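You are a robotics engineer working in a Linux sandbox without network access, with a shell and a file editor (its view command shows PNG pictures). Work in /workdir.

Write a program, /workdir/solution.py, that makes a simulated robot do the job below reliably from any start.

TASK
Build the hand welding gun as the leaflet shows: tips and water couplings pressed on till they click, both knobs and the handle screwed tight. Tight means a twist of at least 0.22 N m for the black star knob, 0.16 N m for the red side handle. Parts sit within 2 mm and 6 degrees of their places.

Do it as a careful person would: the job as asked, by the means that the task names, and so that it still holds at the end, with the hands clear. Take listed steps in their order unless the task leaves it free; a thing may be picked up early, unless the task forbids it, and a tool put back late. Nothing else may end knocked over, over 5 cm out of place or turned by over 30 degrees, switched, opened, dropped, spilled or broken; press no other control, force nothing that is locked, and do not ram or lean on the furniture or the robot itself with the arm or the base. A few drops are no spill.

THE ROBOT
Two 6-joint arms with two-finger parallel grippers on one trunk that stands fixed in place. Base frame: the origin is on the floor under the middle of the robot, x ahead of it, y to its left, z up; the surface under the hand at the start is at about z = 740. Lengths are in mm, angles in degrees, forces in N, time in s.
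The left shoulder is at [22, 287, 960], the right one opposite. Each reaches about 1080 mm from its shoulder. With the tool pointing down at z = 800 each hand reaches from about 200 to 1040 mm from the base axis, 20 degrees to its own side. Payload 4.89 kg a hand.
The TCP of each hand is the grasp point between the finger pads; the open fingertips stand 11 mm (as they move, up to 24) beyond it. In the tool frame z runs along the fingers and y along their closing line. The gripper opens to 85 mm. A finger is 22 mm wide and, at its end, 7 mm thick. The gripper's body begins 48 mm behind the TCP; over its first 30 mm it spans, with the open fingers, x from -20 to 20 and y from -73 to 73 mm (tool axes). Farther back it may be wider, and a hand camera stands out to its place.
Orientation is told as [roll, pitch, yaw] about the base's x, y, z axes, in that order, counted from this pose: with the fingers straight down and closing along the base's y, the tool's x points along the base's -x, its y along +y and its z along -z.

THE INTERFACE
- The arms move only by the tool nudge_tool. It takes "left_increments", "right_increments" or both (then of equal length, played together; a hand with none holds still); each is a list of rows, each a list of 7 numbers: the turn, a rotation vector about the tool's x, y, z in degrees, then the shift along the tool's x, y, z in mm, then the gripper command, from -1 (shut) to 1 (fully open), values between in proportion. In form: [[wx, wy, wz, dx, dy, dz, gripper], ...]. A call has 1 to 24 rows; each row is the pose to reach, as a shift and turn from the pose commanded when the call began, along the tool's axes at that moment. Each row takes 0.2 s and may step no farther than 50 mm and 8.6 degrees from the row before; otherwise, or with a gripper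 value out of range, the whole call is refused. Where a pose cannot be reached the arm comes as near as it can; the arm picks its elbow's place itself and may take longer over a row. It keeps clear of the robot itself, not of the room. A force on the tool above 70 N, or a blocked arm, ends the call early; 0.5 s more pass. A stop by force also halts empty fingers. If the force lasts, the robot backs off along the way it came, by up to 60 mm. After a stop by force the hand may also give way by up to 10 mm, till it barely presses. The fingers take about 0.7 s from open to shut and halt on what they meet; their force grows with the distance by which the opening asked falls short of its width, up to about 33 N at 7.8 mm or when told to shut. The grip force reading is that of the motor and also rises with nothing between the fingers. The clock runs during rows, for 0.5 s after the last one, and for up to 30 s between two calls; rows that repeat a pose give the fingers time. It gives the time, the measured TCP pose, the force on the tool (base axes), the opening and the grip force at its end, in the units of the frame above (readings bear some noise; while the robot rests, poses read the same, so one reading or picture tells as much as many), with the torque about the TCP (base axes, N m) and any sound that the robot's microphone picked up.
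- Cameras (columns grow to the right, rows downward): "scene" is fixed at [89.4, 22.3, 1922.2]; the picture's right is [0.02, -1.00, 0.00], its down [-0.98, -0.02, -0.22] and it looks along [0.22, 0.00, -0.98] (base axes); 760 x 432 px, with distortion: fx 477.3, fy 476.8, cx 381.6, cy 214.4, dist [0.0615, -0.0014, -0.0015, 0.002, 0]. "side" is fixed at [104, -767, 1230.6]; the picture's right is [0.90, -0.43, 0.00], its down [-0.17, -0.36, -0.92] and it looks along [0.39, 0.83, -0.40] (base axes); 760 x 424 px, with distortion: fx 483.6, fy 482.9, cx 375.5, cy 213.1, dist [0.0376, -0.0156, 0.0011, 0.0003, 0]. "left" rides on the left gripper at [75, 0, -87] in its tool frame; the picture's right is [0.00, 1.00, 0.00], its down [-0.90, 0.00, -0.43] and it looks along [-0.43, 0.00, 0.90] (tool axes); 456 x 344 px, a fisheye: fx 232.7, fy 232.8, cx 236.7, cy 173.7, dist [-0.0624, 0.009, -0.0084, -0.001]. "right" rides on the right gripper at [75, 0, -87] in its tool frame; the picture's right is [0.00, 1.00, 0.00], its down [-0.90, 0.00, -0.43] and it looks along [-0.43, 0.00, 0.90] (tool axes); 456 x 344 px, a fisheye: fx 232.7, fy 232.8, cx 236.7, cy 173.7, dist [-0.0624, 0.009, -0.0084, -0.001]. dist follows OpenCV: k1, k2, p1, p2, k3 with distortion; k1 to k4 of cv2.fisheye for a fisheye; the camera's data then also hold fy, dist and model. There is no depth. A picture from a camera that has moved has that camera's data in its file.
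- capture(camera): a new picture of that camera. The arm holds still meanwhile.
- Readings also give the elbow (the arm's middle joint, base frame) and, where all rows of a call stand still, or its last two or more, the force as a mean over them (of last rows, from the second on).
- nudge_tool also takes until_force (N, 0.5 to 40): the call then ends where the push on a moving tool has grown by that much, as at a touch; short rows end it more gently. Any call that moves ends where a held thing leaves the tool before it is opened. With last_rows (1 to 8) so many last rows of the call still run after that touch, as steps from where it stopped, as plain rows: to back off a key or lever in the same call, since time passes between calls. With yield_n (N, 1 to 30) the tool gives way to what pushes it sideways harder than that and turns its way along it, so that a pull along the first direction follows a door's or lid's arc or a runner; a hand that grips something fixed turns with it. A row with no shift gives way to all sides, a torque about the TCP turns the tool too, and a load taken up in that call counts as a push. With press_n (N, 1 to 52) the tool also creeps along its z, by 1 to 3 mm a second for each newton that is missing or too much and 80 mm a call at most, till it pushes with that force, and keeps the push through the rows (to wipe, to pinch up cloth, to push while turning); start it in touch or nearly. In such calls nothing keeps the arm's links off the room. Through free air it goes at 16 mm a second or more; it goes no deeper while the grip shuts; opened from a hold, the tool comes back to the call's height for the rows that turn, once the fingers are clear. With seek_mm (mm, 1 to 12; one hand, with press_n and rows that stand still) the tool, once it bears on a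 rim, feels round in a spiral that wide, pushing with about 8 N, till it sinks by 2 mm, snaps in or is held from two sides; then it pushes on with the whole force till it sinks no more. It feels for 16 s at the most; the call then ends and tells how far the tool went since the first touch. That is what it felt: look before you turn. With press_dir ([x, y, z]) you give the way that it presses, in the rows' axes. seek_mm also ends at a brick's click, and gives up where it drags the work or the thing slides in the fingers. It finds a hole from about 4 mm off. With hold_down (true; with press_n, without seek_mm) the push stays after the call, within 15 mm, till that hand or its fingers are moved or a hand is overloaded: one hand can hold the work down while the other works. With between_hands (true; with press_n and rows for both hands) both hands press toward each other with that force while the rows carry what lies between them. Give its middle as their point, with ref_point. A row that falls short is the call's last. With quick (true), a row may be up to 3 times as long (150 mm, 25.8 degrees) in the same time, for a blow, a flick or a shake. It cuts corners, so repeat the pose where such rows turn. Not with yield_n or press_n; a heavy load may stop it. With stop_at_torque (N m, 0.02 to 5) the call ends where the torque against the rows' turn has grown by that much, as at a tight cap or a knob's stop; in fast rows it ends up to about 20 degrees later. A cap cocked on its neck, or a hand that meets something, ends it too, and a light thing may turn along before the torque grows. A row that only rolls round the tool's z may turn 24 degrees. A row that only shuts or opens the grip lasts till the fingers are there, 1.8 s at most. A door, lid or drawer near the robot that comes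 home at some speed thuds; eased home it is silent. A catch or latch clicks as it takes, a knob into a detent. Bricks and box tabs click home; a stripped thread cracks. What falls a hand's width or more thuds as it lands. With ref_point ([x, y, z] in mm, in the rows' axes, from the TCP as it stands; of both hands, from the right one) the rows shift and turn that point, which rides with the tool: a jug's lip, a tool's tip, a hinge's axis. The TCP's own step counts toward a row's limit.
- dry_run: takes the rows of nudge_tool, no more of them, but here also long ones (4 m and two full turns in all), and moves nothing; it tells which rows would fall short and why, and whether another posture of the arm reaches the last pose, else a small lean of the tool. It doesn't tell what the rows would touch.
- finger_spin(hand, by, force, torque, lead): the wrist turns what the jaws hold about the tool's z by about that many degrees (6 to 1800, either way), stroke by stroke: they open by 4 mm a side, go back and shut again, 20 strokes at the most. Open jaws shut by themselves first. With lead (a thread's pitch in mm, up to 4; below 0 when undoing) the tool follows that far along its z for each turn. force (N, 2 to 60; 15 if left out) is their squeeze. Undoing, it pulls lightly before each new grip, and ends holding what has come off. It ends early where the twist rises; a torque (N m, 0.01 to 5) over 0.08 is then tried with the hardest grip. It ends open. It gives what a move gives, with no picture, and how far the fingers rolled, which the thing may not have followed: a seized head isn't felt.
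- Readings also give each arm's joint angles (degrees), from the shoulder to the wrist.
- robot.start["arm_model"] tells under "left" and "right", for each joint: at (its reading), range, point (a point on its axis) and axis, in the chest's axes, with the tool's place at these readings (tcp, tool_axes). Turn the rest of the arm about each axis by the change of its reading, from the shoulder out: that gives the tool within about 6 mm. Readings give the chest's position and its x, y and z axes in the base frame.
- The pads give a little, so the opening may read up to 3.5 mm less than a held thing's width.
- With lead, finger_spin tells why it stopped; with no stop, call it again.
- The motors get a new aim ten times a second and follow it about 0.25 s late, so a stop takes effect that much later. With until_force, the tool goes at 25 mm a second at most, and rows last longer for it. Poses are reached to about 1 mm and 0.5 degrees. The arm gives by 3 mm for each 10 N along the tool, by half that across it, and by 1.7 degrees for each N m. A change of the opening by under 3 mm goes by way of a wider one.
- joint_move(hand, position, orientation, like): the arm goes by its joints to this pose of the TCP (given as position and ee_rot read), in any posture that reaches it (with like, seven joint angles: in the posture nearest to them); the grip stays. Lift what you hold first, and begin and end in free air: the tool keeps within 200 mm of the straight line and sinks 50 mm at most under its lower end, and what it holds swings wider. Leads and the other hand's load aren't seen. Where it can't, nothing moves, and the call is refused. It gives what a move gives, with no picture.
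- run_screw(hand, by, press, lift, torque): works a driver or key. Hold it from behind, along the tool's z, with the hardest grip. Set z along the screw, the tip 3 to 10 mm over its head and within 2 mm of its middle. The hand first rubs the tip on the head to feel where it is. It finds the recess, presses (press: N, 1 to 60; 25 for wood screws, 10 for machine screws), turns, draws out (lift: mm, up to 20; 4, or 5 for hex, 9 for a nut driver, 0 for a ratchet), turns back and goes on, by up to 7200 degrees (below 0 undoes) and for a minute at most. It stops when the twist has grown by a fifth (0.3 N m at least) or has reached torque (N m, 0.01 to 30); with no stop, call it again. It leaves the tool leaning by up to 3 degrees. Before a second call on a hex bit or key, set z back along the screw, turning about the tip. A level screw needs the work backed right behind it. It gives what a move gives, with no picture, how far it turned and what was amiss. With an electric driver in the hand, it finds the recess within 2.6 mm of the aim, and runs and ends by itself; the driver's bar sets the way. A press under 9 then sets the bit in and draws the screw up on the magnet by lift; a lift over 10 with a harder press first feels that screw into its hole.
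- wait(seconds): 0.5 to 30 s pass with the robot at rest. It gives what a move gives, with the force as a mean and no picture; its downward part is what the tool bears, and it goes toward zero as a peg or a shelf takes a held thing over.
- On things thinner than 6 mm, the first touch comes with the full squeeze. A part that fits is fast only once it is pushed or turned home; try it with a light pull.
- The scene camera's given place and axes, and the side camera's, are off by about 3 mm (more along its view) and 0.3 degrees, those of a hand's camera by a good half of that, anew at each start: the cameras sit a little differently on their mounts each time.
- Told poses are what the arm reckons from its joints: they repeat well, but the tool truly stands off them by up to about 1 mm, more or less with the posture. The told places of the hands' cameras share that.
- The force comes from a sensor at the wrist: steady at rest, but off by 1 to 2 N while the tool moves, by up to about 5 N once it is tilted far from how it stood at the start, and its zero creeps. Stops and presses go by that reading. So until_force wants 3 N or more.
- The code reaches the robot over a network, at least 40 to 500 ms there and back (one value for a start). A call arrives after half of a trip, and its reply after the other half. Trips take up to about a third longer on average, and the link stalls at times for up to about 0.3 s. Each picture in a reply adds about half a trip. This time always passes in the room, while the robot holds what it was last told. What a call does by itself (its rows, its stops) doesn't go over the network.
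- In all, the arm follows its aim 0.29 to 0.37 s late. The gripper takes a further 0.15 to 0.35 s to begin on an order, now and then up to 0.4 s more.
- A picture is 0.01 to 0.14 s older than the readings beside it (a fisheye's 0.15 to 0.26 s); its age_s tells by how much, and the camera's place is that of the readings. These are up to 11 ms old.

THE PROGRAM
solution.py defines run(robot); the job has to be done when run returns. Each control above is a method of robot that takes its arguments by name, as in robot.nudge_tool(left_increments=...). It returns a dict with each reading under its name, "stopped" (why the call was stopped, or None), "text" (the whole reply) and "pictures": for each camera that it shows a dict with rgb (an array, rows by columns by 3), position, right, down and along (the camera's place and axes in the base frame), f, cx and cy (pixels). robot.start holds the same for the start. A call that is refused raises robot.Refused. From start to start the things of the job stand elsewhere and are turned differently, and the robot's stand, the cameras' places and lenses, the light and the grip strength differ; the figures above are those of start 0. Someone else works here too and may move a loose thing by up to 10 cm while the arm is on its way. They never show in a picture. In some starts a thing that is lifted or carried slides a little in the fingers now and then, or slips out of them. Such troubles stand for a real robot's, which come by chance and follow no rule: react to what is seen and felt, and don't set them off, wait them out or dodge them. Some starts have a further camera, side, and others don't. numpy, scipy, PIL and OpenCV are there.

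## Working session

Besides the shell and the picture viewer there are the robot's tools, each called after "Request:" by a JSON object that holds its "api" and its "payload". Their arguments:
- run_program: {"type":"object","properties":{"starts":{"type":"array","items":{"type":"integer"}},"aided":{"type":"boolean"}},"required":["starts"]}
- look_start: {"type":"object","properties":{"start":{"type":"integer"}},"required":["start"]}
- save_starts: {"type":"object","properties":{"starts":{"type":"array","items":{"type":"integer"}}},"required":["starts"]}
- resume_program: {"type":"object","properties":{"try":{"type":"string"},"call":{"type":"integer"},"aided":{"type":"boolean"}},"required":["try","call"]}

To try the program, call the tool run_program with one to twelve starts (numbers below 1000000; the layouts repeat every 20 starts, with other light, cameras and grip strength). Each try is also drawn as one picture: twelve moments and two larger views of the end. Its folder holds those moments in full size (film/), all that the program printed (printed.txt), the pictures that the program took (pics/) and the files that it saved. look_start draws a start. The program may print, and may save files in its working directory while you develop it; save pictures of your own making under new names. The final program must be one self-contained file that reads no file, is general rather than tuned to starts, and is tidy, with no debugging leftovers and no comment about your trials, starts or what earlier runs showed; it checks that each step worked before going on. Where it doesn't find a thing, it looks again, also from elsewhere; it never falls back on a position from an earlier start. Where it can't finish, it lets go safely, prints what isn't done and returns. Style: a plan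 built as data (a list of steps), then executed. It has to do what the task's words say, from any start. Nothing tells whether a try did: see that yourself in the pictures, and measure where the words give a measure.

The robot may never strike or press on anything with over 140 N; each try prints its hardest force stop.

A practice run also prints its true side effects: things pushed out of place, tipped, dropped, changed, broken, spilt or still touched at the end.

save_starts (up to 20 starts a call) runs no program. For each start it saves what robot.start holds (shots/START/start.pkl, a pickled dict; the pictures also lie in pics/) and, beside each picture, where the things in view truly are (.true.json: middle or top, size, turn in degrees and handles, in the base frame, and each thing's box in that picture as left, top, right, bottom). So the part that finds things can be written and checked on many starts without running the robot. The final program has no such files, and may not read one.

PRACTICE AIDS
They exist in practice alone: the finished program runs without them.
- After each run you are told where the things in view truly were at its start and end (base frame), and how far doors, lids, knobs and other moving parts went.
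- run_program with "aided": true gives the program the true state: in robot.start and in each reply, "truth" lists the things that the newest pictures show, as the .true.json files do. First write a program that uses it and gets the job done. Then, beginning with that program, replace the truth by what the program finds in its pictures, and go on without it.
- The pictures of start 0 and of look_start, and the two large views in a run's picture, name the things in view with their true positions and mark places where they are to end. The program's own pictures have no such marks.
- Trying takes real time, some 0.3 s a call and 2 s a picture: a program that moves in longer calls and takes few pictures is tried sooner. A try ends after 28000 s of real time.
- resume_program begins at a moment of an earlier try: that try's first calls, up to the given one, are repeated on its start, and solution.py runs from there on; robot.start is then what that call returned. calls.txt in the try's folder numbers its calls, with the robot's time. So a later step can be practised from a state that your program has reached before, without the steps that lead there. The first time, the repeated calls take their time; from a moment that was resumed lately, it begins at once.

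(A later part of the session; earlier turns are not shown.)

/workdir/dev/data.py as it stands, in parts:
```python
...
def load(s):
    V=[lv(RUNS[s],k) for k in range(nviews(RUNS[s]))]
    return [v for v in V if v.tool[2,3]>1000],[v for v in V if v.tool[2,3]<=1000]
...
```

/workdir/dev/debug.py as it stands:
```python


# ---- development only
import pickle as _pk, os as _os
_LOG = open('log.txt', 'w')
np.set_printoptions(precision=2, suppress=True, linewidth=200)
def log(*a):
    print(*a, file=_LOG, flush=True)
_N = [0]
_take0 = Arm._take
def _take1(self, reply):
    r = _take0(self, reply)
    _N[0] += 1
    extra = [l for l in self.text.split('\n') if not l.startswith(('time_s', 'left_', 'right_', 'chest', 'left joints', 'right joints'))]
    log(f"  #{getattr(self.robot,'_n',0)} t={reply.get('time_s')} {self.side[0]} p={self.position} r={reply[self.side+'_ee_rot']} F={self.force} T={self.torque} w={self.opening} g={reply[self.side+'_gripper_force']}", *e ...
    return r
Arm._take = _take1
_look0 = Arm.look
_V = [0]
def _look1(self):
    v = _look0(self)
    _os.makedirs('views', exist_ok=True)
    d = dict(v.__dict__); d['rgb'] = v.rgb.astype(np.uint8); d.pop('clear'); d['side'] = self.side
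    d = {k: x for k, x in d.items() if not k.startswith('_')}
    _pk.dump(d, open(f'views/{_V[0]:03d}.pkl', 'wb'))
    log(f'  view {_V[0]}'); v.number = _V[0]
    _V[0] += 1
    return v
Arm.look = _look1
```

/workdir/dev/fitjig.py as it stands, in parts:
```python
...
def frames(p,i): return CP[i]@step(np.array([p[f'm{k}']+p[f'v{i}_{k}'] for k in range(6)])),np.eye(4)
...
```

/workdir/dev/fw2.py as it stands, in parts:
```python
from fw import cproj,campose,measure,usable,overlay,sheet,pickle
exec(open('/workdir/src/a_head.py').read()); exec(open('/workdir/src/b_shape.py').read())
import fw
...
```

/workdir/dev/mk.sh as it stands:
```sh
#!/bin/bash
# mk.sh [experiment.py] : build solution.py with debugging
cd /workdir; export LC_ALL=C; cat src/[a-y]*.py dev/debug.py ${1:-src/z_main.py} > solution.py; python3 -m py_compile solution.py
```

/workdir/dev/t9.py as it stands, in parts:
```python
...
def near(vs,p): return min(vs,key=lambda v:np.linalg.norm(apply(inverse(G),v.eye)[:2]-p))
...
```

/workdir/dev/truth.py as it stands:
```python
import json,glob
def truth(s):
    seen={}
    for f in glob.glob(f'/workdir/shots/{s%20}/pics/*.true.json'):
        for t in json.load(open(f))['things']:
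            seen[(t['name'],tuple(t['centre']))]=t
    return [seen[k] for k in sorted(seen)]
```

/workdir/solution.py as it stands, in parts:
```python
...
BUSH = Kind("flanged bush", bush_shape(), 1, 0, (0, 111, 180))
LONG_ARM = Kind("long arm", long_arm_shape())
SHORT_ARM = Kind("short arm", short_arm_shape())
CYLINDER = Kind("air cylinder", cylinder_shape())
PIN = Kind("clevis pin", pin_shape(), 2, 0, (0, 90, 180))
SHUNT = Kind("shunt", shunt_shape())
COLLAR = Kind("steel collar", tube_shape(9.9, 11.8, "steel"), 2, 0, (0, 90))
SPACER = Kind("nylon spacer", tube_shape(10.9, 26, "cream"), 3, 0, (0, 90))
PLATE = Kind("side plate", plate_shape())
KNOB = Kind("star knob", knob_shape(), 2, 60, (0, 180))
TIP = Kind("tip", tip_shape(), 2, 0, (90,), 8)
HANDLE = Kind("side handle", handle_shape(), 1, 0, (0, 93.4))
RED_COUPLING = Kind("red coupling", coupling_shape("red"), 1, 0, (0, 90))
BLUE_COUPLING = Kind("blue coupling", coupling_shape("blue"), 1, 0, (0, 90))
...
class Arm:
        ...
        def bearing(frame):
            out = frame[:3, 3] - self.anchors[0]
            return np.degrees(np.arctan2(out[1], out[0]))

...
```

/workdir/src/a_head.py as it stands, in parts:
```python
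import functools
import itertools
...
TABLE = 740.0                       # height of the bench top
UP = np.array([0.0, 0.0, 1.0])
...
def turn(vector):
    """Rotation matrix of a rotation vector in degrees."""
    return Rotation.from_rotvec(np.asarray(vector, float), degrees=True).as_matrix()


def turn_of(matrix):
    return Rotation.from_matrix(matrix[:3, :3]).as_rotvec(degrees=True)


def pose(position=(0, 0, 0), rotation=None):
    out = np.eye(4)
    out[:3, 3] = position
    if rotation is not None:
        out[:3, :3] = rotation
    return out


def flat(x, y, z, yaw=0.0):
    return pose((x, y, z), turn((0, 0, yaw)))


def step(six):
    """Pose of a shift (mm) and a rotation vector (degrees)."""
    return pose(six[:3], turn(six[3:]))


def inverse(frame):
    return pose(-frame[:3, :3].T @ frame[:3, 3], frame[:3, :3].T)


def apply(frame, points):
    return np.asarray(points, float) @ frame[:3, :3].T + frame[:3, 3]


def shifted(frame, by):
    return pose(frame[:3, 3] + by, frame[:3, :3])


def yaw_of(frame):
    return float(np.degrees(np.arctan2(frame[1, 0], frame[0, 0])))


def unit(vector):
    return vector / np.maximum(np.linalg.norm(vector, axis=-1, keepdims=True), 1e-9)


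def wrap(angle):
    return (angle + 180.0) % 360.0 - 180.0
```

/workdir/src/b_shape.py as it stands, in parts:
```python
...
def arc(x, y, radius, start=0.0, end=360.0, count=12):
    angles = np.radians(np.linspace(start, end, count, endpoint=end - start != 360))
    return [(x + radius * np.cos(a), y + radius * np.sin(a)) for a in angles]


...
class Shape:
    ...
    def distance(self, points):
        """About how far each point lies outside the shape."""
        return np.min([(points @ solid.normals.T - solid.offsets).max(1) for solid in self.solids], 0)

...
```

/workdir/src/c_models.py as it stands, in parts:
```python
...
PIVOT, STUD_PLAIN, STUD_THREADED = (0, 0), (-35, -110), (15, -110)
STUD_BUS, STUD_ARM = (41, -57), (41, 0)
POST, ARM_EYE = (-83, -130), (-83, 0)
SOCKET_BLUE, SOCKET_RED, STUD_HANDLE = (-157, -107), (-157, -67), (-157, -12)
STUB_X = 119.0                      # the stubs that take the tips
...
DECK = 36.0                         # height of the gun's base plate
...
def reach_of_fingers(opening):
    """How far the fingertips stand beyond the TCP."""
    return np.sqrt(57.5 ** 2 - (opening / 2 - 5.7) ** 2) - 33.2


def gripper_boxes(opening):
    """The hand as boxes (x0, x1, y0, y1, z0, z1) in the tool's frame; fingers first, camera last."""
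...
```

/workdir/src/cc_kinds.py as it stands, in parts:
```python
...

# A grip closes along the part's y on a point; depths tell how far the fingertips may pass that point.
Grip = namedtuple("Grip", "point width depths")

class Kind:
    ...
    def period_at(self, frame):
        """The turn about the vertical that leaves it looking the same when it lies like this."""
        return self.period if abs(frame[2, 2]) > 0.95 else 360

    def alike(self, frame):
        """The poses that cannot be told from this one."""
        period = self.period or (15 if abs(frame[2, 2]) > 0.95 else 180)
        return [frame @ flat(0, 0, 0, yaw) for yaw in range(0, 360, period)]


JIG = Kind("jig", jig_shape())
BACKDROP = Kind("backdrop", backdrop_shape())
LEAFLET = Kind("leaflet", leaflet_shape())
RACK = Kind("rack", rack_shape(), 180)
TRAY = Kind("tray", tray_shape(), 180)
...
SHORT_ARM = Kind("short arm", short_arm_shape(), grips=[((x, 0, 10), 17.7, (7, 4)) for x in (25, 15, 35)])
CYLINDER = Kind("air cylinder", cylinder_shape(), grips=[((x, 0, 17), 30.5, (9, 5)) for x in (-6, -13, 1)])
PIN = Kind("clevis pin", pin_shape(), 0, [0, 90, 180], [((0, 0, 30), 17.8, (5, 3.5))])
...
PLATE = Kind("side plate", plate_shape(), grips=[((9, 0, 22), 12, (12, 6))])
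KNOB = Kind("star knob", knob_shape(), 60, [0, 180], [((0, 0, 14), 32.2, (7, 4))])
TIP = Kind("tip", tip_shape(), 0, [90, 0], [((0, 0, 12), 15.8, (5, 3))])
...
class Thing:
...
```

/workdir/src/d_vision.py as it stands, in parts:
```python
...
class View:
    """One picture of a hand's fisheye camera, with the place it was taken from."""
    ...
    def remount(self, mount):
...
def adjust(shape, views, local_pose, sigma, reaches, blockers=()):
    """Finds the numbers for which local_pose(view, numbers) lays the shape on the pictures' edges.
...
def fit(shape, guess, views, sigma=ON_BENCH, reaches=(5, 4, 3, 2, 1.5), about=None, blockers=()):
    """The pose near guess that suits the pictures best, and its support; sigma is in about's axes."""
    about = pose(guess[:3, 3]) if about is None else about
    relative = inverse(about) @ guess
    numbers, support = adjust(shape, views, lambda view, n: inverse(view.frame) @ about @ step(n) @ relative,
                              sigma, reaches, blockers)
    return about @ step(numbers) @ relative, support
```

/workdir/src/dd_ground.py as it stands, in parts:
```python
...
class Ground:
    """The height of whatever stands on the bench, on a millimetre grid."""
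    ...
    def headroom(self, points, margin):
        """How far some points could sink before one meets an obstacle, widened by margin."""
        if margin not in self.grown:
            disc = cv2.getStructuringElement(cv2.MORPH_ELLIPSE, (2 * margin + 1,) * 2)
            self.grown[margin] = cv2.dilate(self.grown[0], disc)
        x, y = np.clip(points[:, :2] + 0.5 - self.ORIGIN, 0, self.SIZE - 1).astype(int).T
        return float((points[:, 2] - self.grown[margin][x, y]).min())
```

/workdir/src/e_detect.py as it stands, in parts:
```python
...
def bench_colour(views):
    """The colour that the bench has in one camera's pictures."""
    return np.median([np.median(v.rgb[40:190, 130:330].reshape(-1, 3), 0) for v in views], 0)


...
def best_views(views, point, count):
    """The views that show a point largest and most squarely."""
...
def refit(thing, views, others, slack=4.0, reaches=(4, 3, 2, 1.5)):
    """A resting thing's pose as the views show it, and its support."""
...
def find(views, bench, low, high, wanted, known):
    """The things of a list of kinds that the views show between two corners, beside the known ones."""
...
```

```bash
cd /workdir; cat > src/f_arm.py <<'E'


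# ------------------------------------------------------------------ one arm

POINTING_DOWN = np.diag([-1.0, 1.0, -1.0])
FULLY_OPEN = 85.0

# swing and twist are the turns of the first and the last joint; wrist holds the middles of the wrist's joints.
Posture = namedtuple("Posture", "swing twist wrist")


class Trouble(Exception):
    """A step did not go as it should."""


def hand_at(position, yaw=0.0, pitch=0.0):
    """A tool pose; with a positive pitch the camera swings down toward the bench."""
    return pose(position, turn((0, 0, yaw)) @ turn((0, pitch, 0)) @ POINTING_DOWN)


def lean_of(tool):
    """How far the fingers are from pointing straight down."""
    return float(np.degrees(np.arccos(np.clip(-tool[2, 2], -1, 1))))


class Arm:
    def __init__(self, robot, side):
        self.robot, self.side = robot, side
        self.mount = np.eye(4)          # correction of the camera's told place
        self.jig = None                 # the jig's pose as this arm reckons it
        self.asked = FULLY_OPEN         # opening last asked for
        self._take(robot.start)
        self.aim, self.arrivals = self.tool, 6      # the commanded pose; readings it rests on
        self._measure(robot.start)

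    def _measure(self, start):
        """Takes the lengths of the links from the robot's model of itself."""
        model = start["arm_model"][self.side]
        chest = pose(start["chest position"], np.array(start["chest axes"], float).T)
        used = [k for k, axis in enumerate(model["axis"]) if np.any(axis)]
        axes = unit(np.array(model["axis"], float)[used] @ chest[:3, :3].T)
        self.base, shoulder, elbow, wrist, knuckle, flange = apply(chest, np.array(model["point"], float)[used])
        hinge, down = axes[1], self.tool[:3, 2]
        link = unit(np.cross(hinge, down))
        self.offset = (knuckle - self.base) @ hinge
        self.handedness = np.sign(np.cross(flange - self.base, hinge)[2])
        self.link, self.hand = (flange - knuckle) @ link, (self.position - flange) @ down
        self.stretch = sum(np.linalg.norm(np.cross(b - a, hinge)) for a, b in ((shoulder, elbow), (elbow, wrist)))
        self.roll = bearing(link @ self.tool[:3, :3]) - model["at"][-1] * axes[-1, 2]

    def _take(self, reply):
        side = self.side
        rotation = Rotation.from_euler("xyz", reply[side + "_ee_rot"], degrees=True).as_matrix()
        self.tool = pose(reply[side + "_position"], rotation @ POINTING_DOWN)
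        self.force = np.array(reply[side + "_ft_force"], float)
        self.torque = np.array(reply[side + "_wrist_torque"], float)
        self.opening = float(reply[side + "_gripper_width"])
        self.stopped, self.text = reply.get("stopped"), reply.get("text", "")
        return reply

    @property
    def position(self):
        return self.tool[:3, 3].copy()

    def solve(self, target):
        """The posture that reaches a tool pose; None if the pose is too far, too near or twisted too much."""
        down = target[:3, 2]
        flange = target[:3, 3] - self.hand * down
        out = flange - self.base
        radius = np.hypot(out[0], out[1])
        if radius < abs(self.offset) + 60:
            return None
        swing = np.radians(bearing(out)) + self.handedness * np.arccos(self.offset / radius)
        hinge = np.array([np.cos(swing), np.sin(swing), 0])
        link = unit(np.array([hinge[1] * down[2], -hinge[0] * down[2], hinge[0] * down[1] - hinge[1] * down[0]]))
        knuckle = flange - self.link * link
        wrist = knuckle - self.offset * hinge
        twist = wrap(bearing(link @ target[:3, :3]) - self.roll)
        if 0.203 < np.linalg.norm(wrist - self.base) / self.stretch < 0.985 and abs(twist) < 166:
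            return Posture(np.degrees(swing), twist, np.array([wrist, knuckle, flange]))
        return None

    def way_to(self, target, start=None, stride=35.0, twist=7.5):
        """Poses that lead to target: straight, but round the arm's own base and within the wrist's range."""
        start = self.aim if start is None else start
        spin = yaw_of(target @ inverse(start))
        first, last = self.solve(start), self.solve(target)
        if first and last:
            spin += 360 * round((wrap(last.swing - first.swing) + last.twist - first.twist - spin) / 360)
        lean = turn_of(turn((0, 0, -spin)) @ target[:3, :3] @ start[:3, :3].T)
        shift = target[:3, 3] - start[:3, 3]
        count = int(max(np.linalg.norm(shift) / stride, (abs(spin) + np.linalg.norm(lean)) / twist)) + 1
        nearest = min(340, *(np.linalg.norm((end[:3, 3] - self.base)[:2]) for end in (start, target)))
        poses = []
        for t in np.arange(1, count + 1) / count:
            place = start[:3, 3] + t * shift
            out = (place - self.base) * (1, 1, 0)
            place += unit(out) * max(0, nearest - np.linalg.norm(out))
            poses.append(pose(place, turn((0, 0, t * spin)) @ turn(t * lean) @ start[:3, :3]))
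        return poses

    def _rows(self, poses):
        grip = 2 * self.asked / FULLY_OPEN - 1
        relative = [inverse(self.aim) @ p for p in poses]
        return {self.side + "_increments": [[*map(float, turn_of(p)), *map(float, p[:3, 3]), grip] for p in relative]}

    def would_reach(self, poses):
        """Asks the robot whether the arm can pass through these poses."""
        path = [self.aim]
        for target in poses:
            path += self.way_to(target, path[-1], stride=400, twist=90)
        try:
            return "would fall short" not in self.robot.dry_run(**self._rows(path[1:]))["text"]
        except self.robot.Refused:
            return True

    def _arrived(self, goal):
        """Keeps track of the commanded pose, which is lost whenever a move ends somewhere else."""
        miss = None if goal is None else np.r_[self.position - goal[:3, 3], turn_of(self.tool @ inverse(goal))]
        if miss is None or np.abs(miss).max() > 1.5:
            self.aim, self.arrivals = self.tool, 0
        else:
            self.arrivals = min(self.arrivals + 1, 6)
            miss /= self.arrivals
            self.aim = pose(goal[:3, 3] + miss[:3], turn(miss[3:]) @ goal[:3, :3])

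    def play(self, poses, opening=None, **options):
        """Runs through a list of tool poses; only a move that feels its way may be stopped."""
        if opening is not None:
            self.asked = float(np.clip(opening, 0, FULLY_OPEN))
        for first in range(0, len(poses), 24):
            stretch = poses[first:first + 24]
            moves = any(not np.allclose(p, self.aim) for p in stretch)
            self._take(self.robot.nudge_tool(**self._rows(stretch), **options))
            if self.stopped or "press_n" in options:
                self._arrived(None)
            elif moves:
                self._arrived(stretch[-1])
            if self.stopped and (not options or "left the tool" in self.stopped):
                raise Trouble(self.stopped)
            if self.stopped:
                break

    def move(self, target, opening=None, stride=35.0, **options):
        self.play(self.way_to(target, stride=stride) + [target], opening, **options)

    def grip(self, opening):
        self.play([self.aim], opening)

    def feel(self, target, force=4.5):
        """Moves toward target until something is touched; tells how far short of it the hand is."""
        direction = unit(target[:3, 3] - self.position)
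        self.move(target, stride=4.5, until_force=force)
        return float((target[:3, 3] - self.position) @ direction)

    def press(self, direction, force, rows=4, **options):
        self.play([self.aim] * rows, press_n=force, press_dir=list(map(float, direction @ self.aim[:3, :3])), **options)

    def spin(self, **options):
        self._take(self.robot.finger_spin(hand=self.side, **options))
        self._arrived(None)
        self.asked = self.opening

    def look(self):
        picture = self.robot.capture(camera=self.side)["pictures"][self.side]
        return View(picture, self.side, self.tool, self.opening, self.mount)
E
python3 - <<'E'
p='/workdir/src/a_head.py'; s=open(p).read()
s=s.replace('''def yaw_of(frame):
    return float(np.degrees(np.arctan2(frame[1, 0], frame[0, 0])))
''','''def bearing(vector):
    return float(np.degrees(np.arctan2(vector[1], vector[0])))


def yaw_of(frame):
    return bearing(frame[:3, 0])
''')
open(p,'w').write(s)
E
cat > src/g_plan.py <<'E'


# ------------------------------------------------------------------ choosing how to hold a part

Hold = namedtuple("Hold", "cost frame width")               # frame: the tool in the part's frame
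Berth = namedtuple("Berth", "cost part tool opening")       # a hand on a part that rests or sits somewhere
Way = namedtuple("Way", "cost arm hold take put")

ROOM = ((0.0, 8, 6), (0.7, 6, 4), (2.0, 4, 2), (5.0, 3, 1))     # cost, gap of each open finger, margin round the hand
STEEPEST = 68                                                   # lean of the fingers
BALL = 75 * unit(np.array([(x, y, z) for x, y, z in itertools.product((-1, 0, 1), (-1, 0, 1), (-1, 0)) if x or y or z]))


@functools.cache
def hand_skin(opening):
    """Points on the outside of the hand, in the tool's frame."""
    points = []
    for box in gripper_boxes(opening):
        spacing = 4 if box[5] > -20 else 8
        sides = [np.linspace(low, high, int((high - low) / spacing) + 2) for low, high in zip(box[::2], box[1::2])]
        grid = np.stack(np.meshgrid(*sides, indexing="ij"), -1)
        outside = np.ones(grid.shape[:3], bool)
        outside[1:-1, 1:-1, 1:-1] = False
        points.append(grid[outside])
    return np.vstack(points)


@functools.cache
def closing_skin(width, opening):
    """The same for all the room that the fingers sweep between two openings."""
    fingers = hand_skin(width)
    return np.vstack([hand_skin(opening), fingers[fingers[:, 2] > -15]])


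@functools.cache
def holds_of(kind):
    holds = []
    for rank, grip in enumerate(kind.grips):
        for pitch, flip, offset, depth in itertools.product(
                range(-180, 180, 15), (0, 180)[:1 + (kind.period == 360)], (0, 6, -6), grip.depths):
            frame = hand_at(grip.point, flip, pitch) @ pose((offset, 0, depth - reach_of_fingers(grip.width)))
            if any(lean_of(rest @ like @ frame) < STEEPEST for rest in kind.rests for like in (np.eye(4), flat(0, 0, 0, 180))):
                skin = apply(frame, closing_skin(grip.width + 5, min(grip.width + 16, FULLY_OPEN)))
                if kind.shape.distance(skin[np.linalg.norm(skin - kind.middle, axis=1) < kind.radius + 45]).min() > 0.5:
                    holds.append(Hold(0.5 * rank + (depth < grip.depths[0]) + abs(offset) / 4, frame, grip.width))
    return holds


def lean_cost(tool):
    lean = lean_of(tool)
    return 1.5 * (lean / 15) ** 1.3 if lean < STEEPEST else np.inf


class Planner:
    """Finds ways for the arms to take a part and put it somewhere, among some obstacles."""

    def __init__(self, obstacles, arm_costs, shunned):
        self.ground, self.arm_costs, self.shunned = Ground(obstacles), arm_costs, shunned

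    def berth(self, arm, hold, frames, twist, run_up=None):
        """The cheapest of several like poses of a part for a hand that holds it so, or None."""
        options = []
        for part in frames:
            tool = part @ hold.frame
            posture = arm.solve(tool)
            if posture and not any(side == arm.side and is_near(tool, other, 4, 10) for side, other in self.shunned):
                cost = lean_cost(tool) + abs(posture.twist - twist) / 400 + (abs(posture.twist) / 170) ** 4
                options.append((cost, part, tool, posture))
        best = None
        for cost, part, tool, posture in sorted(options, key=lambda option: option[0]):
            if cost >= (best.cost if best else np.inf):
                break
            if self.ground.headroom((posture.wrist[:, None] + BALL).reshape(-1, 3), 15) < 0:
                continue
            for extra, gap, margin in ROOM:
                opening = min(hold.width + 2 * gap, FULLY_OPEN)
                points = apply(tool, closing_skin(hold.width, opening))
                if run_up is not None:
                    points = np.vstack([points, apply(tool, hand_skin(hold.width)) + run_up])
                if self.ground.headroom(points, margin) > 1.4:
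                    if best is None or cost + extra < best.cost:
                        best = Berth(cost + extra, part, tool, opening)
                    break
        return best

    def way(self, thing, goals=None, run_up=None, coaxial=False, limit=np.inf):
        """The cheapest way to bring a thing to one of some poses (or just to take it), or None."""
        starts, best = thing.kind.alike(thing.frame), None

        def least(hold):
            ends = (starts, goals) if goals else (starts,)
            return hold.cost + sum(min(lean_cost(frame @ hold.frame) for frame in frames[:2]) for frames in ends)

        holds = [hold for hold in holds_of(thing.kind)
                 if not coaxial or (lean_of(hold.frame) < 1 and abs(hold.frame[0, 3]) < 1)]
        for bound, hold in sorted(((least(hold), hold) for hold in holds), key=lambda pair: pair[0]):
            for arm, arm_cost in self.arm_costs.items():
                if bound + arm_cost >= limit:
                    continue
                present = arm.solve(arm.aim)
                take = self.berth(arm, hold, starts, present.twist if present else 0)
                put = take and goals and self.berth(arm, hold, goals, arm.solve(take.tool).twist, run_up)
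                if take and (put or not goals):
                    cost = arm_cost + hold.cost + take.cost + (put.cost if goals else 0)
                    if cost < limit:
                        best, limit = Way(cost, arm, hold, take, put), cost
        return best


def is_near(first, second, distance, angle):
    return (np.linalg.norm(first[:3, 3] - second[:3, 3]) < distance
            and np.linalg.norm(turn_of(inverse(first) @ second)) < angle)
E
cat > src/y_steps.py <<'E'


# ------------------------------------------------------------------ the plan

# seat: the part's pose in the gun's frame; means: how it is made fast; twist: for screws, in N m.
Step = namedtuple("Step", "name kind seat means twist", defaults=("lay", 0.0))
SIDEWAYS = step((0, 0, 0, 0, 90, 0))

PLAN = [
    Step("bush on the pivot", BUSH, flat(*PIVOT, DECK)),
    Step("long arm on the bush", LONG_ARM, flat(*PIVOT, 41.3)),
    Step("short arm on its two studs", SHORT_ARM, flat(*STUD_THREADED, 41)),
    Step("air cylinder between post and long arm", CYLINDER, flat(-83, -65, 45.5, 90)),
    Step("clevis pin through the rear lug", PIN, flat(*POST, 45)),
    Step("clevis pin through the rod's eye", PIN, flat(*ARM_EYE, 45)),
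    Step("shunt on its two studs", SHUNT, flat(41, -28.5, 57.3)),
    Step("collar on the long arm's stud", COLLAR, flat(*STUD_ARM, 71.5)),
    Step("collar on the bus bar's stud", COLLAR, flat(*STUD_BUS, 71.5)),
    Step("spacer on the pivot", SPACER, flat(*PIVOT, 57.3)),
    Step("spacer on the plain stud", SPACER, flat(*STUD_PLAIN, 57.3)),
    Step("spacer on the threaded stud", SPACER, flat(*STUD_THREADED, 57.3)),
    Step("side plate on the spacers", PLATE, flat(0, -55, 83.5)),
    Step("knob on the pivot", KNOB, flat(*PIVOT, 88), "screw", 0.22),
    Step("knob on the threaded stud", KNOB, flat(*STUD_THREADED, 88), "screw", 0.22),
    Step("tip on the long arm", TIP, flat(STUB_X, -13, 49.3, -90) @ SIDEWAYS, "click"),
    Step("tip on the short arm", TIP, flat(STUB_X, -97, 49, 90) @ SIDEWAYS, "click"),
    Step("side handle", HANDLE, flat(*STUD_HANDLE, 82), "screw", 0.16),
    Step("red coupling", RED_COUPLING, flat(*SOCKET_RED, 81.5), "click"),
    Step("blue coupling", BLUE_COUPLING, flat(*SOCKET_BLUE, 81.5), "click"),
]
E
cd dev; cat > t14.py <<'E'
from lib import *
W=pickle.load(open('worlds.pkl','rb')); KINDS={k.name:k for k in list(globals().values()) if isinstance(k,Kind)}
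class R: pass
for s in map(int,sys.argv[1:]) if sys.argv[1:] else W:
    r=R(); r.start=pickle.load(open(f'/workdir/shots/{s%20}/start.pkl','rb')); arms=[Arm(r,x) for x in ('left','right')]
    things=[Thing(KINDS[n],f) for n,f in W[s]]; G=things[0].frame; t0=time.time(); o=[]; loose=[t for t in things if t.kind.grips]; cur=arms[0]
    for st in PLAN:
        seat=G@st.seat; best=None
        for t in [t for t in loose if t.kind is st.kind]:
            P=Planner([x for x in things if x is not t],{a:0 if a is cur else 1 for a in arms},[])
            w=P.way(t,st.kind.alike(seat),seat[:3,2]*15 if st.kind is TIP else None,st.means=='screw')
            if best is None or (w and (best[0] is None or w.cost<best[0].cost)): best=(w,t)
        w,t=best; loose.remove(t)
        if w is None or w.cost>3: o.append(f"{st.kind.name[:9]}:"+(f"{w.arm.side[0]} {w.cost:.1f}=h{w.hold.cost:.1f}+t{w.take.cost:.1f}+p{w.put.cost:.1f} L{lean_of(w.take.tool):.0f}" if w else 'NONE'+str(P.way(t) and round(P.way(t).cost,1))))
        if w: cur=w.arm
        t.frame=seat
    print(s,f'{time.time()-t0:.0f}s',' | '.join(o),flush=True)
E
OMP_NUM_THREADS=1 python3 t14.py
```

```text
20 13s long arm:l 9.2=h1.5+t3.7+p4.0 L30 | tip:r 3.2=h1.0+t0.1+p2.0 L0 | tip:r 3.2=h1.0+t0.1+p2.0 L0 | red coupl:r 4.8=h0.0+t1.5+p2.3 L15
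21 10s long arm:r 5.1=h1.0+t1.6+p1.6 L15 | shunt:l 5.6=h1.5+t1.9+p2.2 L15 | star knob:NONENone | tip:r 3.2=h1.0+t0.1+p2.0 L0 | tip:r 3.2=h1.0+t0.2+p2.0 L0
22 7s air cylin:NONENone | tip:l 3.1=h1.0+t0.0+p2.0 L0 | tip:l 3.0=h1.0+t0.0+p2.0 L0
23 9s steel col:l 9.2=h1.0+t6.6+p1.5 L15 | tip:l 3.1=h1.0+t0.1+p2.0 L0 | tip:l 3.0=h1.0+t0.0+p2.0 L0
24 8s long arm:NONE1.1 | star knob:l 3.3=h1.0+t2.3+p0.1 L0 | tip:l 3.1=h1.0+t0.1+p2.0 L0 | tip:l 3.1=h1.0+t0.0+p2.0 L0
25 8s flanged b:r 3.0=h0.0+t0.0+p2.0 L0 | star knob:NONE1.0 | tip:r 6.2=h1.0+t0.1+p5.0 L0 | tip:r 3.2=h1.0+t0.1+p2.0 L0
26 10s steel col:l 4.2=h1.0+t1.7+p1.5 L15 | tip:l 6.1=h1.0+t0.0+p5.0 L0 | tip:l 6.0=h1.0+t0.0+p5.0 L0
27 9s star knob:NONE3.6 | tip:l 3.1=h1.0+t0.1+p2.0 L0 | tip:l 3.1=h1.0+t0.0+p2.0 L0 | blue coup:l 21.1=h2.5+t4.2+p14.4 L30
28 10s long arm:l 4.4=h1.0+t1.6+p1.8 L15 | nylon spa:l 3.2=h0.0+t1.7+p1.5 L15 | star knob:NONE9.0 | tip:l 3.1=h1.0+t0.1+p2.0 L0 | tip:l 6.1=h1.0+t0.1+p5.0 L0
31 7s nylon spa:l 3.2=h0.0+t1.7+p1.5 L15 | tip:l 3.1=h1.0+t0.1+p2.0 L0 | tip:l 3.0=h1.0+t0.0+p2.0 L0
35 8s tip:l 4.3=h1.0+t0.0+p3.3 L0 | tip:l 3.0=h1.0+t0.0+p2.0 L0 | red coupl:NONE5.2
36 8s long arm:l 4.3=h1.0+t1.5+p1.8 L15 | clevis pi:r 5.6=h2.5+t1.6+p1.5 L15 | star knob:NONENone | tip:l 3.1=h1.0+t0.1+p2.1 L0 | tip:l 3.0=h1.0+t0.0+p2.0 L0
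38 7s long arm:l 15.1=h2.0+t6.4+p6.7 L45 | tip:l 3.1=h1.0+t0.1+p2.0 L0 | tip:l 3.1=h1.0+t0.0+p2.0 L0
39 10s flanged b:r 3.0=h0.0+t0.0+p2.0 L0 | steel col:l 20.2=h2.5+t11.4+p6.3 L45 | tip:l 4.1=h1.0+t0.1+p3.1 L0 | tip:l 6.1=h1.0+t0.1+p5.0 L0
```

```bash
cd /workdir; python3 - <<'E'
p='/workdir/src/cc_kinds.py'; s=open(p).read()
s=s.replace('''# A grip closes along the part's y on a point; depths tell how far the fingertips may pass that point.
Grip = namedtuple("Grip", "point width depths")''','''# A grip closes on a point along the part's y, turned if need be; depths tell how far the fingertips pass that point.
Grip = namedtuple("Grip", "point width depths turned", defaults=((0, 0, 0),))''')
s=s.replace('''grips=[((x, 0, 17), 30.5, (9, 5)) for x in (-6, -13, 1)])''','''grips=[((x, 0, 17), 30.5, (9, 5), (roll, 0, 0))
                                                         for roll in (0, 15, -15, 28, -28) for x in (-6, -13, 1)])''')
s=s.replace('''[((0, 0, 14), 32.2, (7, 4))])''','''[((0, 0, 14), 32.2, (7, 4)), ((0, 0, 14), 35.6, (7, 4), (0, 0, 30))])''')
open(p,'w').write(s)
p='/workdir/src/g_plan.py'; s=open(p).read()
s=s.replace('''            frame = hand_at(grip.point, flip, pitch) @ pose((offset, 0, depth - reach_of_fingers(grip.width)))
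''','''            frame = (step((*grip.point, *grip.turned)) @ hand_at((0, 0, 0), flip, pitch)
                     @ pose((offset, 0, depth - reach_of_fingers(grip.width))))
''').replace("Hold(0.5 * rank +","Hold(0.5 * min(rank, 2) +")
open(p,'w').write(s)
E
cat > src/h_scene.py <<'E'


# ------------------------------------------------------------------ knowing the bench

SURVEY_HEIGHT = TABLE + 300
SURVEY_LINES = {"left": (750, 500, 250), "right": (0, -250, -500)}
# Where a camera is calibrated from: the hand's yaw and pitch, and its offset from a landmark's middle.
CALIBRATION = ((0, 0, 0, 10), (80, 10, 0, -25), (120, -10, 0, 55), (-40, 20, 25, 10), (-80, 0, 0, 75), (-120, 10, 0, -45))


class Scene:
    """The two arms, and what is known of the things on the bench."""

    def __init__(self, robot):
        self.arms = [Arm(robot, side) for side in ("left", "right")]
        self.active = None          # the arm that is out over the bench
        self.jig, self.fixed, self.loose, self.mounted = None, [], [], []
        self.load = None            # the thing in the active hand, with its pose in the tool's frame
        self.bench = {}

    def things(self, without=None):
        built = [Thing(kind, self.jig.frame @ seat) for kind, seat in self.mounted]
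        return [thing for thing in [self.jig, *self.fixed, *built, *self.loose] if thing not in (None, without)]

    def use(self, arm):
        """Makes room for an arm by parking the other."""
        if arm is not self.active:
            self.park()
            self.active = arm
        if arm.jig is not None:
            self.jig.frame = arm.jig

    def park(self):
        if self.active:
            self.travel(self.active, hand_at((400, np.sign(self.active.base[1]) * 650, SURVEY_HEIGHT)), FULLY_OPEN)
            self.active = None

    def outline(self, arm, opening=None):
        """Points on the hand and its load, in the tool's frame."""
        points = [hand_skin(round(width)) for width in {arm.opening, opening or arm.opening}]
        if self.load:
            points.append(apply(self.load.frame, self.load.kind.skin))
        return np.vstack(points)

    def raised(self, arm, tool, opening=None, room=10.0, margin=6):
        """A tool pose, lifted until the hand and its load have room below them."""
        short = room - Ground(self.things()).headroom(apply(tool, self.outline(arm, opening)), margin)
        return shifted(tool, max(short, 0) * UP)

    def travel(self, arm, target, opening=None):
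        """Takes a hand to target: up, over whatever stands in the way, and down."""
        self.use(arm)
        ground, outline = Ground(self.things()), self.outline(arm, opening)
        level = max(tool[2, 3] + 12 - ground.headroom(apply(tool, outline), 15)
                    for tool in [arm.aim] + arm.way_to(target, stride=15, twist=4))
        crossing = [shifted(tool, max(level - tool[2, 3], 0) * UP) for tool in [arm.aim] + arm.way_to(target)]
        arm.play(arm.way_to(crossing[0], stride=25) + crossing[1:] + arm.way_to(target, crossing[-1], 25) + [target],
                 opening)
        if not is_near(arm.tool, target, 4, 3):
            raise Trouble("the hand did not get to its place")

    def views_from(self, arm, tools):
        views = []
        for tool in tools:
            if arm.solve(tool):
                with contextlib.suppress(Trouble):
                    self.travel(arm, tool, FULLY_OPEN)
                views.append(arm.look())
        return views

    def sweep(self, arm, distances):
        """Pictures of an arm's half of the bench from high up."""
        lines = enumerate(SURVEY_LINES[arm.side])
        return self.views_from(arm, [hand_at((x, y, SURVEY_HEIGHT)) for k, y in lines for x in distances[::(-1) ** k]])

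    def calibrate(self, arm, landmark):
        """Finds how a hand's camera truly sits, from views of one thing; gives that thing's pose, or None."""
        tools = [hand_at((*landmark.middle[:2] + (x, y), TABLE + 150) + turn((0, 0, yaw)) @ (15 + 3 * pitch, 0, 0), yaw, pitch)
                 for yaw, pitch, x, y in CALIBRATION]
        tools = [tool for tool in tools if arm.solve(tool)]
        if len(tools) < 4:
            return None
        views = self.views_from(arm, tools)
        numbers, support = adjust(
            landmark.kind.shape, views, lambda view, n: inverse(view.told @ step(n[:6])) @ landmark.frame @ step(n[6:]),
            (2, 2, 2, 0.2, 0.2, 0.2, 5, 5, 1, 0, 0, 3), (10, 8, 6, 5, 4, 3, 2, 1.5, 1.5))
        log("calibrated", arm.side, landmark.kind.name, numbers, support)
        if support < 0.5:
            return None
        arm.mount = step(numbers[:6])
        return landmark.frame @ step(numbers[6:])

    def workspace(self):
        """Two corners of the stretch of bench that the parts lie on."""
        corners = apply(self.jig.frame, [(-700, -295, 0), (640, 295, 0)])[:, :2]
        return corners.min(0), corners.max(0)

    def survey(self, parts):
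        """Finds the jig, calibrates the cameras on it, and finds the parts and whatever stands about."""
        self.active = self.arms[1]
        views = []
        for distances in ((330, 500, 670), (415, 585, 755)):
            views += [view for arm in self.arms for view in self.sweep(arm, distances)]
            self.bench = {arm.side: bench_colour([view for view in views if view.side == arm.side]) for arm in self.arms}
            self.jig = next(iter(find(views, self.bench, (200, -600), (1000, 800), [JIG], [])), None)
            if self.jig:
                break
        else:
            raise Trouble("the jig is nowhere to be seen")
        far = self.jig.frame[0, 3] + 170
        views += [view for arm in self.arms[::-1] for view in self.sweep(arm, (min(far, 830),) if far > 720 else ())]
        self.fixed = [Thing(BACKDROP, self.jig.frame)]
        self.fixed += find(views, self.bench, *self.workspace(), [LEAFLET], self.things())
        self.loose = find(views, self.bench, *self.workspace(), [RACK, TRAY, *parts], self.things())
        self.fixed += [thing for thing in self.loose if not thing.kind.grips]
        self.loose = [thing for thing in self.loose if thing.kind.grips]
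        for arm in self.arms[::-1]:
            arm.jig = self.calibrate(arm, self.jig)
            if arm.jig is None:
                any(self.calibrate(arm, thing) is not None for thing in self.fixed if thing.kind is RACK)
        if all(arm.jig is None for arm in self.arms):
            raise Trouble("the jig cannot be measured")
        self.use(self.active)
        for view in views:
            view.remount(next(arm.mount for arm in self.arms if arm.side == view.side))
        for thing in self.fixed[1:] + self.loose:
            thing.frame, _ = refit(thing, best_views(views, thing.middle, 4), self.things(thing), 4, (6, 4, 3, 2, 1.5))
            log("found", thing.kind.name, thing.middle, yaw_of(thing.frame), thing.frame[2, 2], thing.merit)

    def views_around(self, point):
        """Pictures of one spot from three sides, by whichever arm reaches it best."""
        tools = [hand_at((*point[:2], TABLE + 170), yaw) for yaw in (-110, 0, 110)]
        arm = max(self.arms, key=lambda arm: sum(bool(arm.solve(tool)) for tool in tools) + (arm is self.active) / 2)
        self.use(arm)
        return self.views_from(arm, [self.raised(arm, tool, FULLY_OPEN, 15, 15) for tool in tools])

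    def search(self, kind, near=None):
        """Looks for a part near a point, and then all over the bench."""
        low, high = self.workspace()
        found = []
        if near is not None:
            found = find(self.views_around(near), self.bench, np.maximum(near[:2] - 230, low),
                         np.minimum(near[:2] + 230, high), [kind], self.things())
        if not found:
            distances = np.linspace(low[0] + 100, min(high[0] - 130, 830), 4)
            views = [view for arm in self.arms for view in self.sweep(arm, distances)]
            found = find(views, self.bench, low, high, [kind], self.things())
        if not found:
            raise Trouble(f"the {kind.name} is nowhere to be seen")
        log("refound", kind.name, found[0].middle, found[0].frame[:3, 2], found[0].merit)
        self.loose += found
        return found[0]

    def check_on(self, thing, view):
        """Brings a loose thing's pose, and its neighbours', up to date from a close view; tells if it is there."""
        others, middle = self.things(thing), thing.middle[:2]
        seen = find([view], self.bench, middle - 130, middle + 130, [thing.kind], others)
        log("close look", thing.kind.name, [(t.middle - thing.middle, t.frame[:3, 2], yaw_of(t.frame), t.merit) for t in seen])
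        if not seen:
            return False
        thing.frame = seen[0].frame
        for other in self.loose:
            if other is not thing and np.linalg.norm(other.middle[:2] - middle) < other.kind.radius + 60:
                frame, support = refit(other, [view], self.things(other), 2)
                if support > 0.5:
                    other.frame = frame
        return True
E
cat > src/i_work.py <<'E'


# ------------------------------------------------------------------ handling the parts

DETOUR = 9.0        # what it is worth, in the planner's costs, to avoid setting a part down on the way


class Fitter(Scene):
    def __init__(self, robot, plan):
        super().__init__(robot)
        self.plan = plan
        self.shunned = []           # tool poses that turned out badly
        self.width = 0.0            # opening of the fingers on the load

    # ---- deciding

    def planner(self, thing, arms, extra=()):
        obstacles = self.things(thing) + list(extra)
        return Planner(obstacles, {arm: float(arm is not self.active) for arm in arms}, self.shunned)

    def fitting_arms(self):
        return [arm for arm in self.arms if arm.jig is not None]

    def way_to_seat(self, planner, thing, task, limit=np.inf):
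        seat = self.jig.frame @ task.seat
        run_up = -RUN_UP * seat[:3, 2] if task.kind is TIP else None
        return planner.way(thing, task.kind.alike(seat), run_up, task.means == "screw", limit)

    def free_spots(self, thing):
        """Places on the bench with room all round, now and when the gun is built; the handiest first."""
        gun = [Thing(task.kind, self.jig.frame @ task.seat) for task in self.plan]
        ground = Ground(self.things(thing) + gun)
        spots = apply(self.jig.frame, list(itertools.product(range(-520, 521, 40), range(-220, 121, 34), (0,))))
        disc = np.array([(*p, 0.0) for share in (0.2, 0.4, 0.6, 0.8, 1) for p in arc(0, 0, share, count=round(30 * share))])
        spots = [(*spot[:2], TABLE) for spot in spots]
        spots = [np.array(spot) for spot in spots if ground.headroom(spot + disc * (thing.kind.radius + 22), 15) >= 0
                 and apply(inverse(self.jig.frame), spot)[1] - thing.kind.radius > -265]
        return sorted(spots, key=lambda spot: np.linalg.norm(spot - thing.middle) + sum(
            2 * max(0, abs(np.linalg.norm((spot - arm.base)[:2]) - 590) - 210) for arm in self.arms))

    def resting_poses(self, kind, spot, rest):
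        frame = kind.rests[rest]
        frame = shifted(frame, -apply(frame, kind.middle) * (1, 1, 0))
        return [flat(*spot, yaw) @ frame for yaw in range(0, 360, 15)]

    def detour(self, thing, task):
        """The cost and the poses of a place to set a thing down, from which it is easier to mount."""
        planner, fitter = self.planner(thing, self.arms), self.planner(thing, self.fitting_arms())
        best = (np.inf, None)
        for count, spot in enumerate(self.free_spots(thing)[:24]):
            if best[0] < DETOUR + count / 2:
                break
            poses = self.resting_poses(thing.kind, spot, 0)
            onward = [self.way_to_seat(fitter, Thing(thing.kind, frame), task, DETOUR)
                      for frame in poses[::2 if thing.kind.period_at(poses[0]) == 360 else 24]]
            if any(onward):
                least = min(way.cost for way in onward if way)
                good = [way.take.part for way in onward if way and way.cost < least + 1.5]
                goals = good if len(onward) > 1 else poses
                way = planner.way(thing, goals, limit=best[0] - least - DETOUR)
                if way:
                    best = (DETOUR + way.cost + least, goals)
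        return best

    def tidy_away(self, thing):
        """Moves a part to a free place, turning it as near to upright as one grip allows."""
        planner, spots = self.planner(thing, self.arms), self.free_spots(thing)[:12]
        for rest, spot in itertools.product(range(len(thing.kind.rests)), spots):
            goals = self.resting_poses(thing.kind, spot, rest)
            if planner.way(thing, goals):
                return self.restage(thing, goals)
        raise Trouble(f"the {thing.kind.name} cannot be gripped where it lies")

    def uncover(self, task, taken):
        """Moves away the parts that the next one would shut in."""
        part = Thing(task.kind, self.jig.frame @ task.seat)
        for thing in list(self.loose):
            if thing is not taken and np.linalg.norm(thing.middle - part.middle) < task.kind.radius + thing.kind.radius + 50:
                now, later = (self.planner(thing, self.arms, extra).way(thing) for extra in ((), (part,)))
                if now and (later is None or later.cost > now.cost + 4):
                    log("uncovering", thing.kind.name)
                    self.tidy_away(thing)

    def free_up(self, thing):
        """Moves the neighbour that keeps the fingers off a part, or else the part itself."""
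        if not self.planner(thing, self.arms).way(thing):
            for other in sorted(self.loose, key=lambda other: np.linalg.norm(other.middle - thing.middle))[1:4]:
                obstacles = [third for third in self.things(thing) if third is not other]
                if Planner(obstacles, dict.fromkeys(self.arms, 0), self.shunned).way(thing):
                    return self.tidy_away(other)
        return self.tidy_away(thing)

    # ---- taking and letting go

    def checked(self, choose):
        """The best way that choose gives and the robot confirms as within its reach."""
        for _ in range(12):
            way = choose()
            if way is None:
                break
            self.use(way.arm)
            blocked = [berth.tool for berth in (way.take, way.put)
                       if not way.arm.would_reach([shifted(berth.tool, 70 * UP), berth.tool])]
            if not blocked:
                return way
            log("out of reach", blocked)
            self.shunned += [(way.arm.side, tool) for tool in blocked]
        raise Trouble("no way to take hold")

    def take(self, thing, choose):
        """Looks closely at a part and picks it up; choose(arms) plans the way."""
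        way, arms = None, self.arms
        for _ in range(4):
            way = self.checked(lambda: choose(arms))
            arm, expected = way.arm, Thing(thing.kind, thing.frame)
            log("way", thing.kind.name, arm.side, way.cost, way.hold.cost, way.take.cost, way.put.cost, lean_of(way.take.tool), way.take.opening)
            lookout = self.raised(arm, way.take.tool @ pose((0, 0, -50)), FULLY_OPEN, 15, 15)
            self.travel(arm, shifted(lookout, max(0, 100 * arm_camera_drop(lookout)) * UP), FULLY_OPEN)
            if not self.check_on(thing, arm.look()):
                self.loose.remove(thing)
                raise Missing(thing.kind, thing.middle)
            if np.linalg.norm(thing.middle - expected.middle) < 8 and choose([arm]):
                break
        way = self.checked(lambda: choose([arm]))
        self.travel(arm, self.raised(arm, way.take.tool, way.take.opening), way.take.opening)
        if arm.feel(way.take.tool, 4) > 2:
            self.shunned.append((arm.side, way.take.tool))
            raise Trouble(f"the fingers met something beside the {thing.kind.name}")
        arm.grip(0)
        if abs(arm.opening - way.hold.width) > 3.5:
            self.shunned.append((arm.side, way.take.tool))
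            arm.grip(way.take.opening)
            raise Trouble(f"the fingers missed the {thing.kind.name}")
        self.loose.remove(thing)
        held = inverse(arm.tool) @ way.take.part
        planned = inverse(way.hold.frame)
        self.load, self.width = Thing(thing.kind, pose((held[0, 3], planned[1, 3], held[2, 3]), planned[:3, :3])), arm.opening
        arm.move(shifted(arm.aim, 25 * UP), stride=8)
        self.gauge(arm, arm.look())
        return way

    def gauge(self, arm, view):
        """Measures how the load sits in the fingers; it may have slid."""
        if abs(arm.opening - self.width) > 4:
            raise Trouble(f"the {self.load.kind.name} has left the fingers")
        shape, guess = self.load.kind.shape, arm.tool @ self.load.frame
        about = arm.tool @ pose((0, 0, reach_of_fingers(self.width) - 6))
        firm, support = fit(shape, guess, [view], (1, 1, 0, 0, 0, 0.7), (4, 3, 2, 1.5), about)
        loose, better = fit(shape, guess, [view], (4, 1, 4, 0, 8, 1), (10, 8, 6, 4, 3, 2, 1.5), about)
        def six(frame):
            change = inverse(about) @ frame @ inverse(guess) @ about
            return np.r_[change[:3, 3], turn_of(change)]
        log("gauge", six(firm), round(support, 2), six(loose), round(better, 2))
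        self.load.frame = inverse(arm.tool) @ (loose if better > support + 0.08 else firm)

    def let_go(self, arm, opening):
        """Opens the fingers, lifts the hand clear and looks back."""
        self.load = None
        arm.grip(opening)
        arm.move(shifted(arm.aim, 55 * UP), stride=14)
        return arm.look()

    def set_down(self, arm, frame, opening):
        """Sets the load on the bench."""
        thing = Thing(self.load.kind, frame)
        self.travel(arm, self.raised(arm, frame @ inverse(self.load.frame)))
        self.gauge(arm, arm.look())
        tool = frame @ inverse(self.load.frame)
        arm.move(self.raised(arm, tool, room=6, margin=1), stride=10)
        arm.feel(shifted(tool, -6 * UP), 3.5)
        view = self.let_go(arm, opening)
        self.loose.append(thing)
        self.check_on(thing, view)

    def restage(self, thing, goals):
        way = self.take(thing, lambda arms: self.planner(thing, arms).way(thing, goals))
        self.set_down(way.arm, way.put.part, way.put.opening)

    # ---- mounting

    def line_up(self, arm, seat, run_up):
        """Brings the load just above its seat; gives the tool's pose for the seat, as measured from there."""
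        self.travel(arm, self.raised(arm, shifted(seat, run_up) @ inverse(self.load.frame), room=7, margin=4))
        view = arm.look()
        self.gauge(arm, view)
        blockers = [(thing.kind.shape, thing.frame) for thing in self.things(self.jig)[len(self.fixed):][:len(self.mounted)]]
        blockers.append((self.load.kind.shape, arm.tool @ self.load.frame))
        jig, support = fit(JIG.shape, arm.jig, [view], (1, 1, 0, 0, 0, 0), (3, 2, 1.5), pose(seat[:3, 3]), blockers)
        log("jig", jig[:3, 3] - arm.jig[:3, 3], support)
        if support > 0.5:
            seat = jig @ inverse(arm.jig) @ seat
        tool = seat @ inverse(self.load.frame)
        arm.move(self.raised(arm, shifted(tool, run_up), room=6, margin=4), stride=10)
        return tool

    def lay(self, arm, seat, task):
        """Lowers the load over its studs or into its hole, feeling round for them if it catches."""
        for _ in range(3):
            tool = self.line_up(arm, seat, np.zeros(3))
            arm.feel(shifted(tool, -2.5 * UP))
            log("landed", arm.position - tool[:3, 3])
            for _ in range(2):
                if arm.position[2] - tool[2, 3] > 2:
                    arm.press(-UP, 8, seek_mm=4)
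                    log("sought", arm.position - tool[:3, 3])
            if arm.position[2] - tool[2, 3] < 2:
                return
        raise Trouble(f"the {task.kind.name} does not go down to its seat")

    def screw(self, arm, seat, task):
        tool = self.line_up(arm, seat, np.zeros(3))
        arm.feel(shifted(tool, -2.5 * UP))
        log("landed", arm.position - tool[:3, 3])
        arm.look()
        arm.press(-UP, 6, seek_mm=3)
        log("sought", arm.position - tool[:3, 3])
        for _ in range(4):
            arm.spin(by=1080, force=20, torque=1.6 * task.twist, lead=1.25)
            log("spun", arm.position - tool[:3, 3])
            if arm.stopped:
                break

    def click(self, arm, seat, task):
        inward = -seat[:3, 2]
        run_up = -RUN_UP * inward if task.kind is TIP else np.zeros(3)
        tool = self.line_up(arm, seat, run_up)
        if task.kind is TIP:
            if arm.feel(shifted(tool, run_up), 4) > 2:
                raise Trouble("the tip met something on its way down")
            arm.look()
        arm.feel(shifted(tool, 4 * inward))
        log("landed", arm.position - tool[:3, 3])
        arm.press(inward, 25, seek_mm=3)
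        log("pressed", arm.position - tool[:3, 3])

    def mount(self, task):
        """One try at a step of the plan."""
        spares = [thing for thing in self.loose if thing.kind is task.kind] or [self.search(task.kind)]
        ways = [(self.way_to_seat(self.planner(thing, self.fitting_arms()), thing, task), thing) for thing in spares]
        way, thing = min(ways, key=lambda pair: pair[0].cost if pair[0] else np.inf)
        self.uncover(task, thing)
        if way is None or way.cost > DETOUR + 2:
            cost, goals = self.detour(thing, task)
            log("detour", cost, way and way.cost)
            if goals and (way is None or cost < way.cost):
                self.restage(thing, goals)
            elif way is None:
                self.free_up(thing)
        way = self.take(thing, lambda arms: self.way_to_seat(
            self.planner(thing, [arm for arm in arms if arm.jig is not None]), thing, task))
        arm, seat = way.arm, way.put.part
        getattr(self, task.means)(arm, seat, task)
        view = self.let_go(arm, way.put.opening)
        part = Thing(task.kind, seat)
        frame, support = refit(part, [view], self.things(), 2)
        log("placed", frame[:3, 3] - seat[:3, 3], yaw_of(frame @ inverse(seat)), support)
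        self.mounted.append((task.kind, inverse(self.jig.frame) @ seat))

    def recover(self, trouble):
        """Gets the hand empty and clear, and finds a part that was lost."""
        arm, lost = self.active, trouble if isinstance(trouble, Missing) else None
        if self.load and abs(arm.opening - self.width) > 4:
            lost, self.load = Missing(self.load.kind, arm.position), None
        arm.move(self.raised(arm, arm.aim, room=25, margin=2), stride=12)
        if self.load:
            thing = Thing(self.load.kind, arm.tool @ self.load.frame)
            planner, hold = self.planner(thing, [arm]), Hold(0, inverse(self.load.frame), round(self.width, 1))
            berths = (planner.berth(arm, hold, self.resting_poses(thing.kind, spot, rest), 0)
                      for rest in range(len(thing.kind.rests)) for spot in self.free_spots(thing)[:20])
            berth = next(filter(None, berths), None)
            if berth is None:
                raise Trouble(f"there is no place to put the {thing.kind.name} down")
            self.set_down(arm, berth.part, berth.opening)
        if lost:
            self.search(lost.kind, lost.near)

    def carry_out(self, task):
        trouble = None
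        for _ in range(7):
            try:
                if trouble:
                    self.recover(trouble)
                return self.mount(task)
            except Trouble as latest:
                print(f"{task.name}: {latest}")
                log("TROUBLE", latest)
                trouble = latest
        raise trouble


class Missing(Trouble):
    def __init__(self, kind, near):
        super().__init__(f"the {kind.name} is not where it was")
        self.kind, self.near = kind, near


def arm_camera_drop(tool):
    """The sine of the angle by which the hand's camera is swung down."""
    return -tool[2, 0]


RUN_UP = 17.0
E
cat > src/z_main.py <<'E'


def run(robot):
    fitter, done = Fitter(robot, PLAN), 0
    try:
        fitter.survey([task.kind for task in PLAN])
        for task in PLAN:
            log("==", task.name)
            fitter.carry_out(task)
            done += 1
    except Trouble as trouble:
        print(f"Stopped: {trouble}. Not done: " + "; ".join(task.name for task in PLAN[done:]))
    fitter.park()
E
sed -i 's/^import functools/import contextlib\nimport functools/' src/a_head.py
python3 - <<'E'
p='/workdir/src/i_work.py'; s=open(p).read()
s=s.replace("run_up = -RUN_UP * seat[:3, 2] if task.kind is TIP else None","run_up = RUN_UP * seat[:3, 2] if task.kind is TIP else None")
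open(p,'w').write(s)
p='/workdir/dev/debug.py'; s=open(p).read()
s=s.replace("    print(*a, file=_LOG, flush=True)","    print(*[round(float(x),2) if isinstance(x,(float,np.floating)) else x for x in a], file=_LOG, flush=True)")
open(p,'w').write(s)
E
dev/mk.sh; echo ok
```

```text
ok
```

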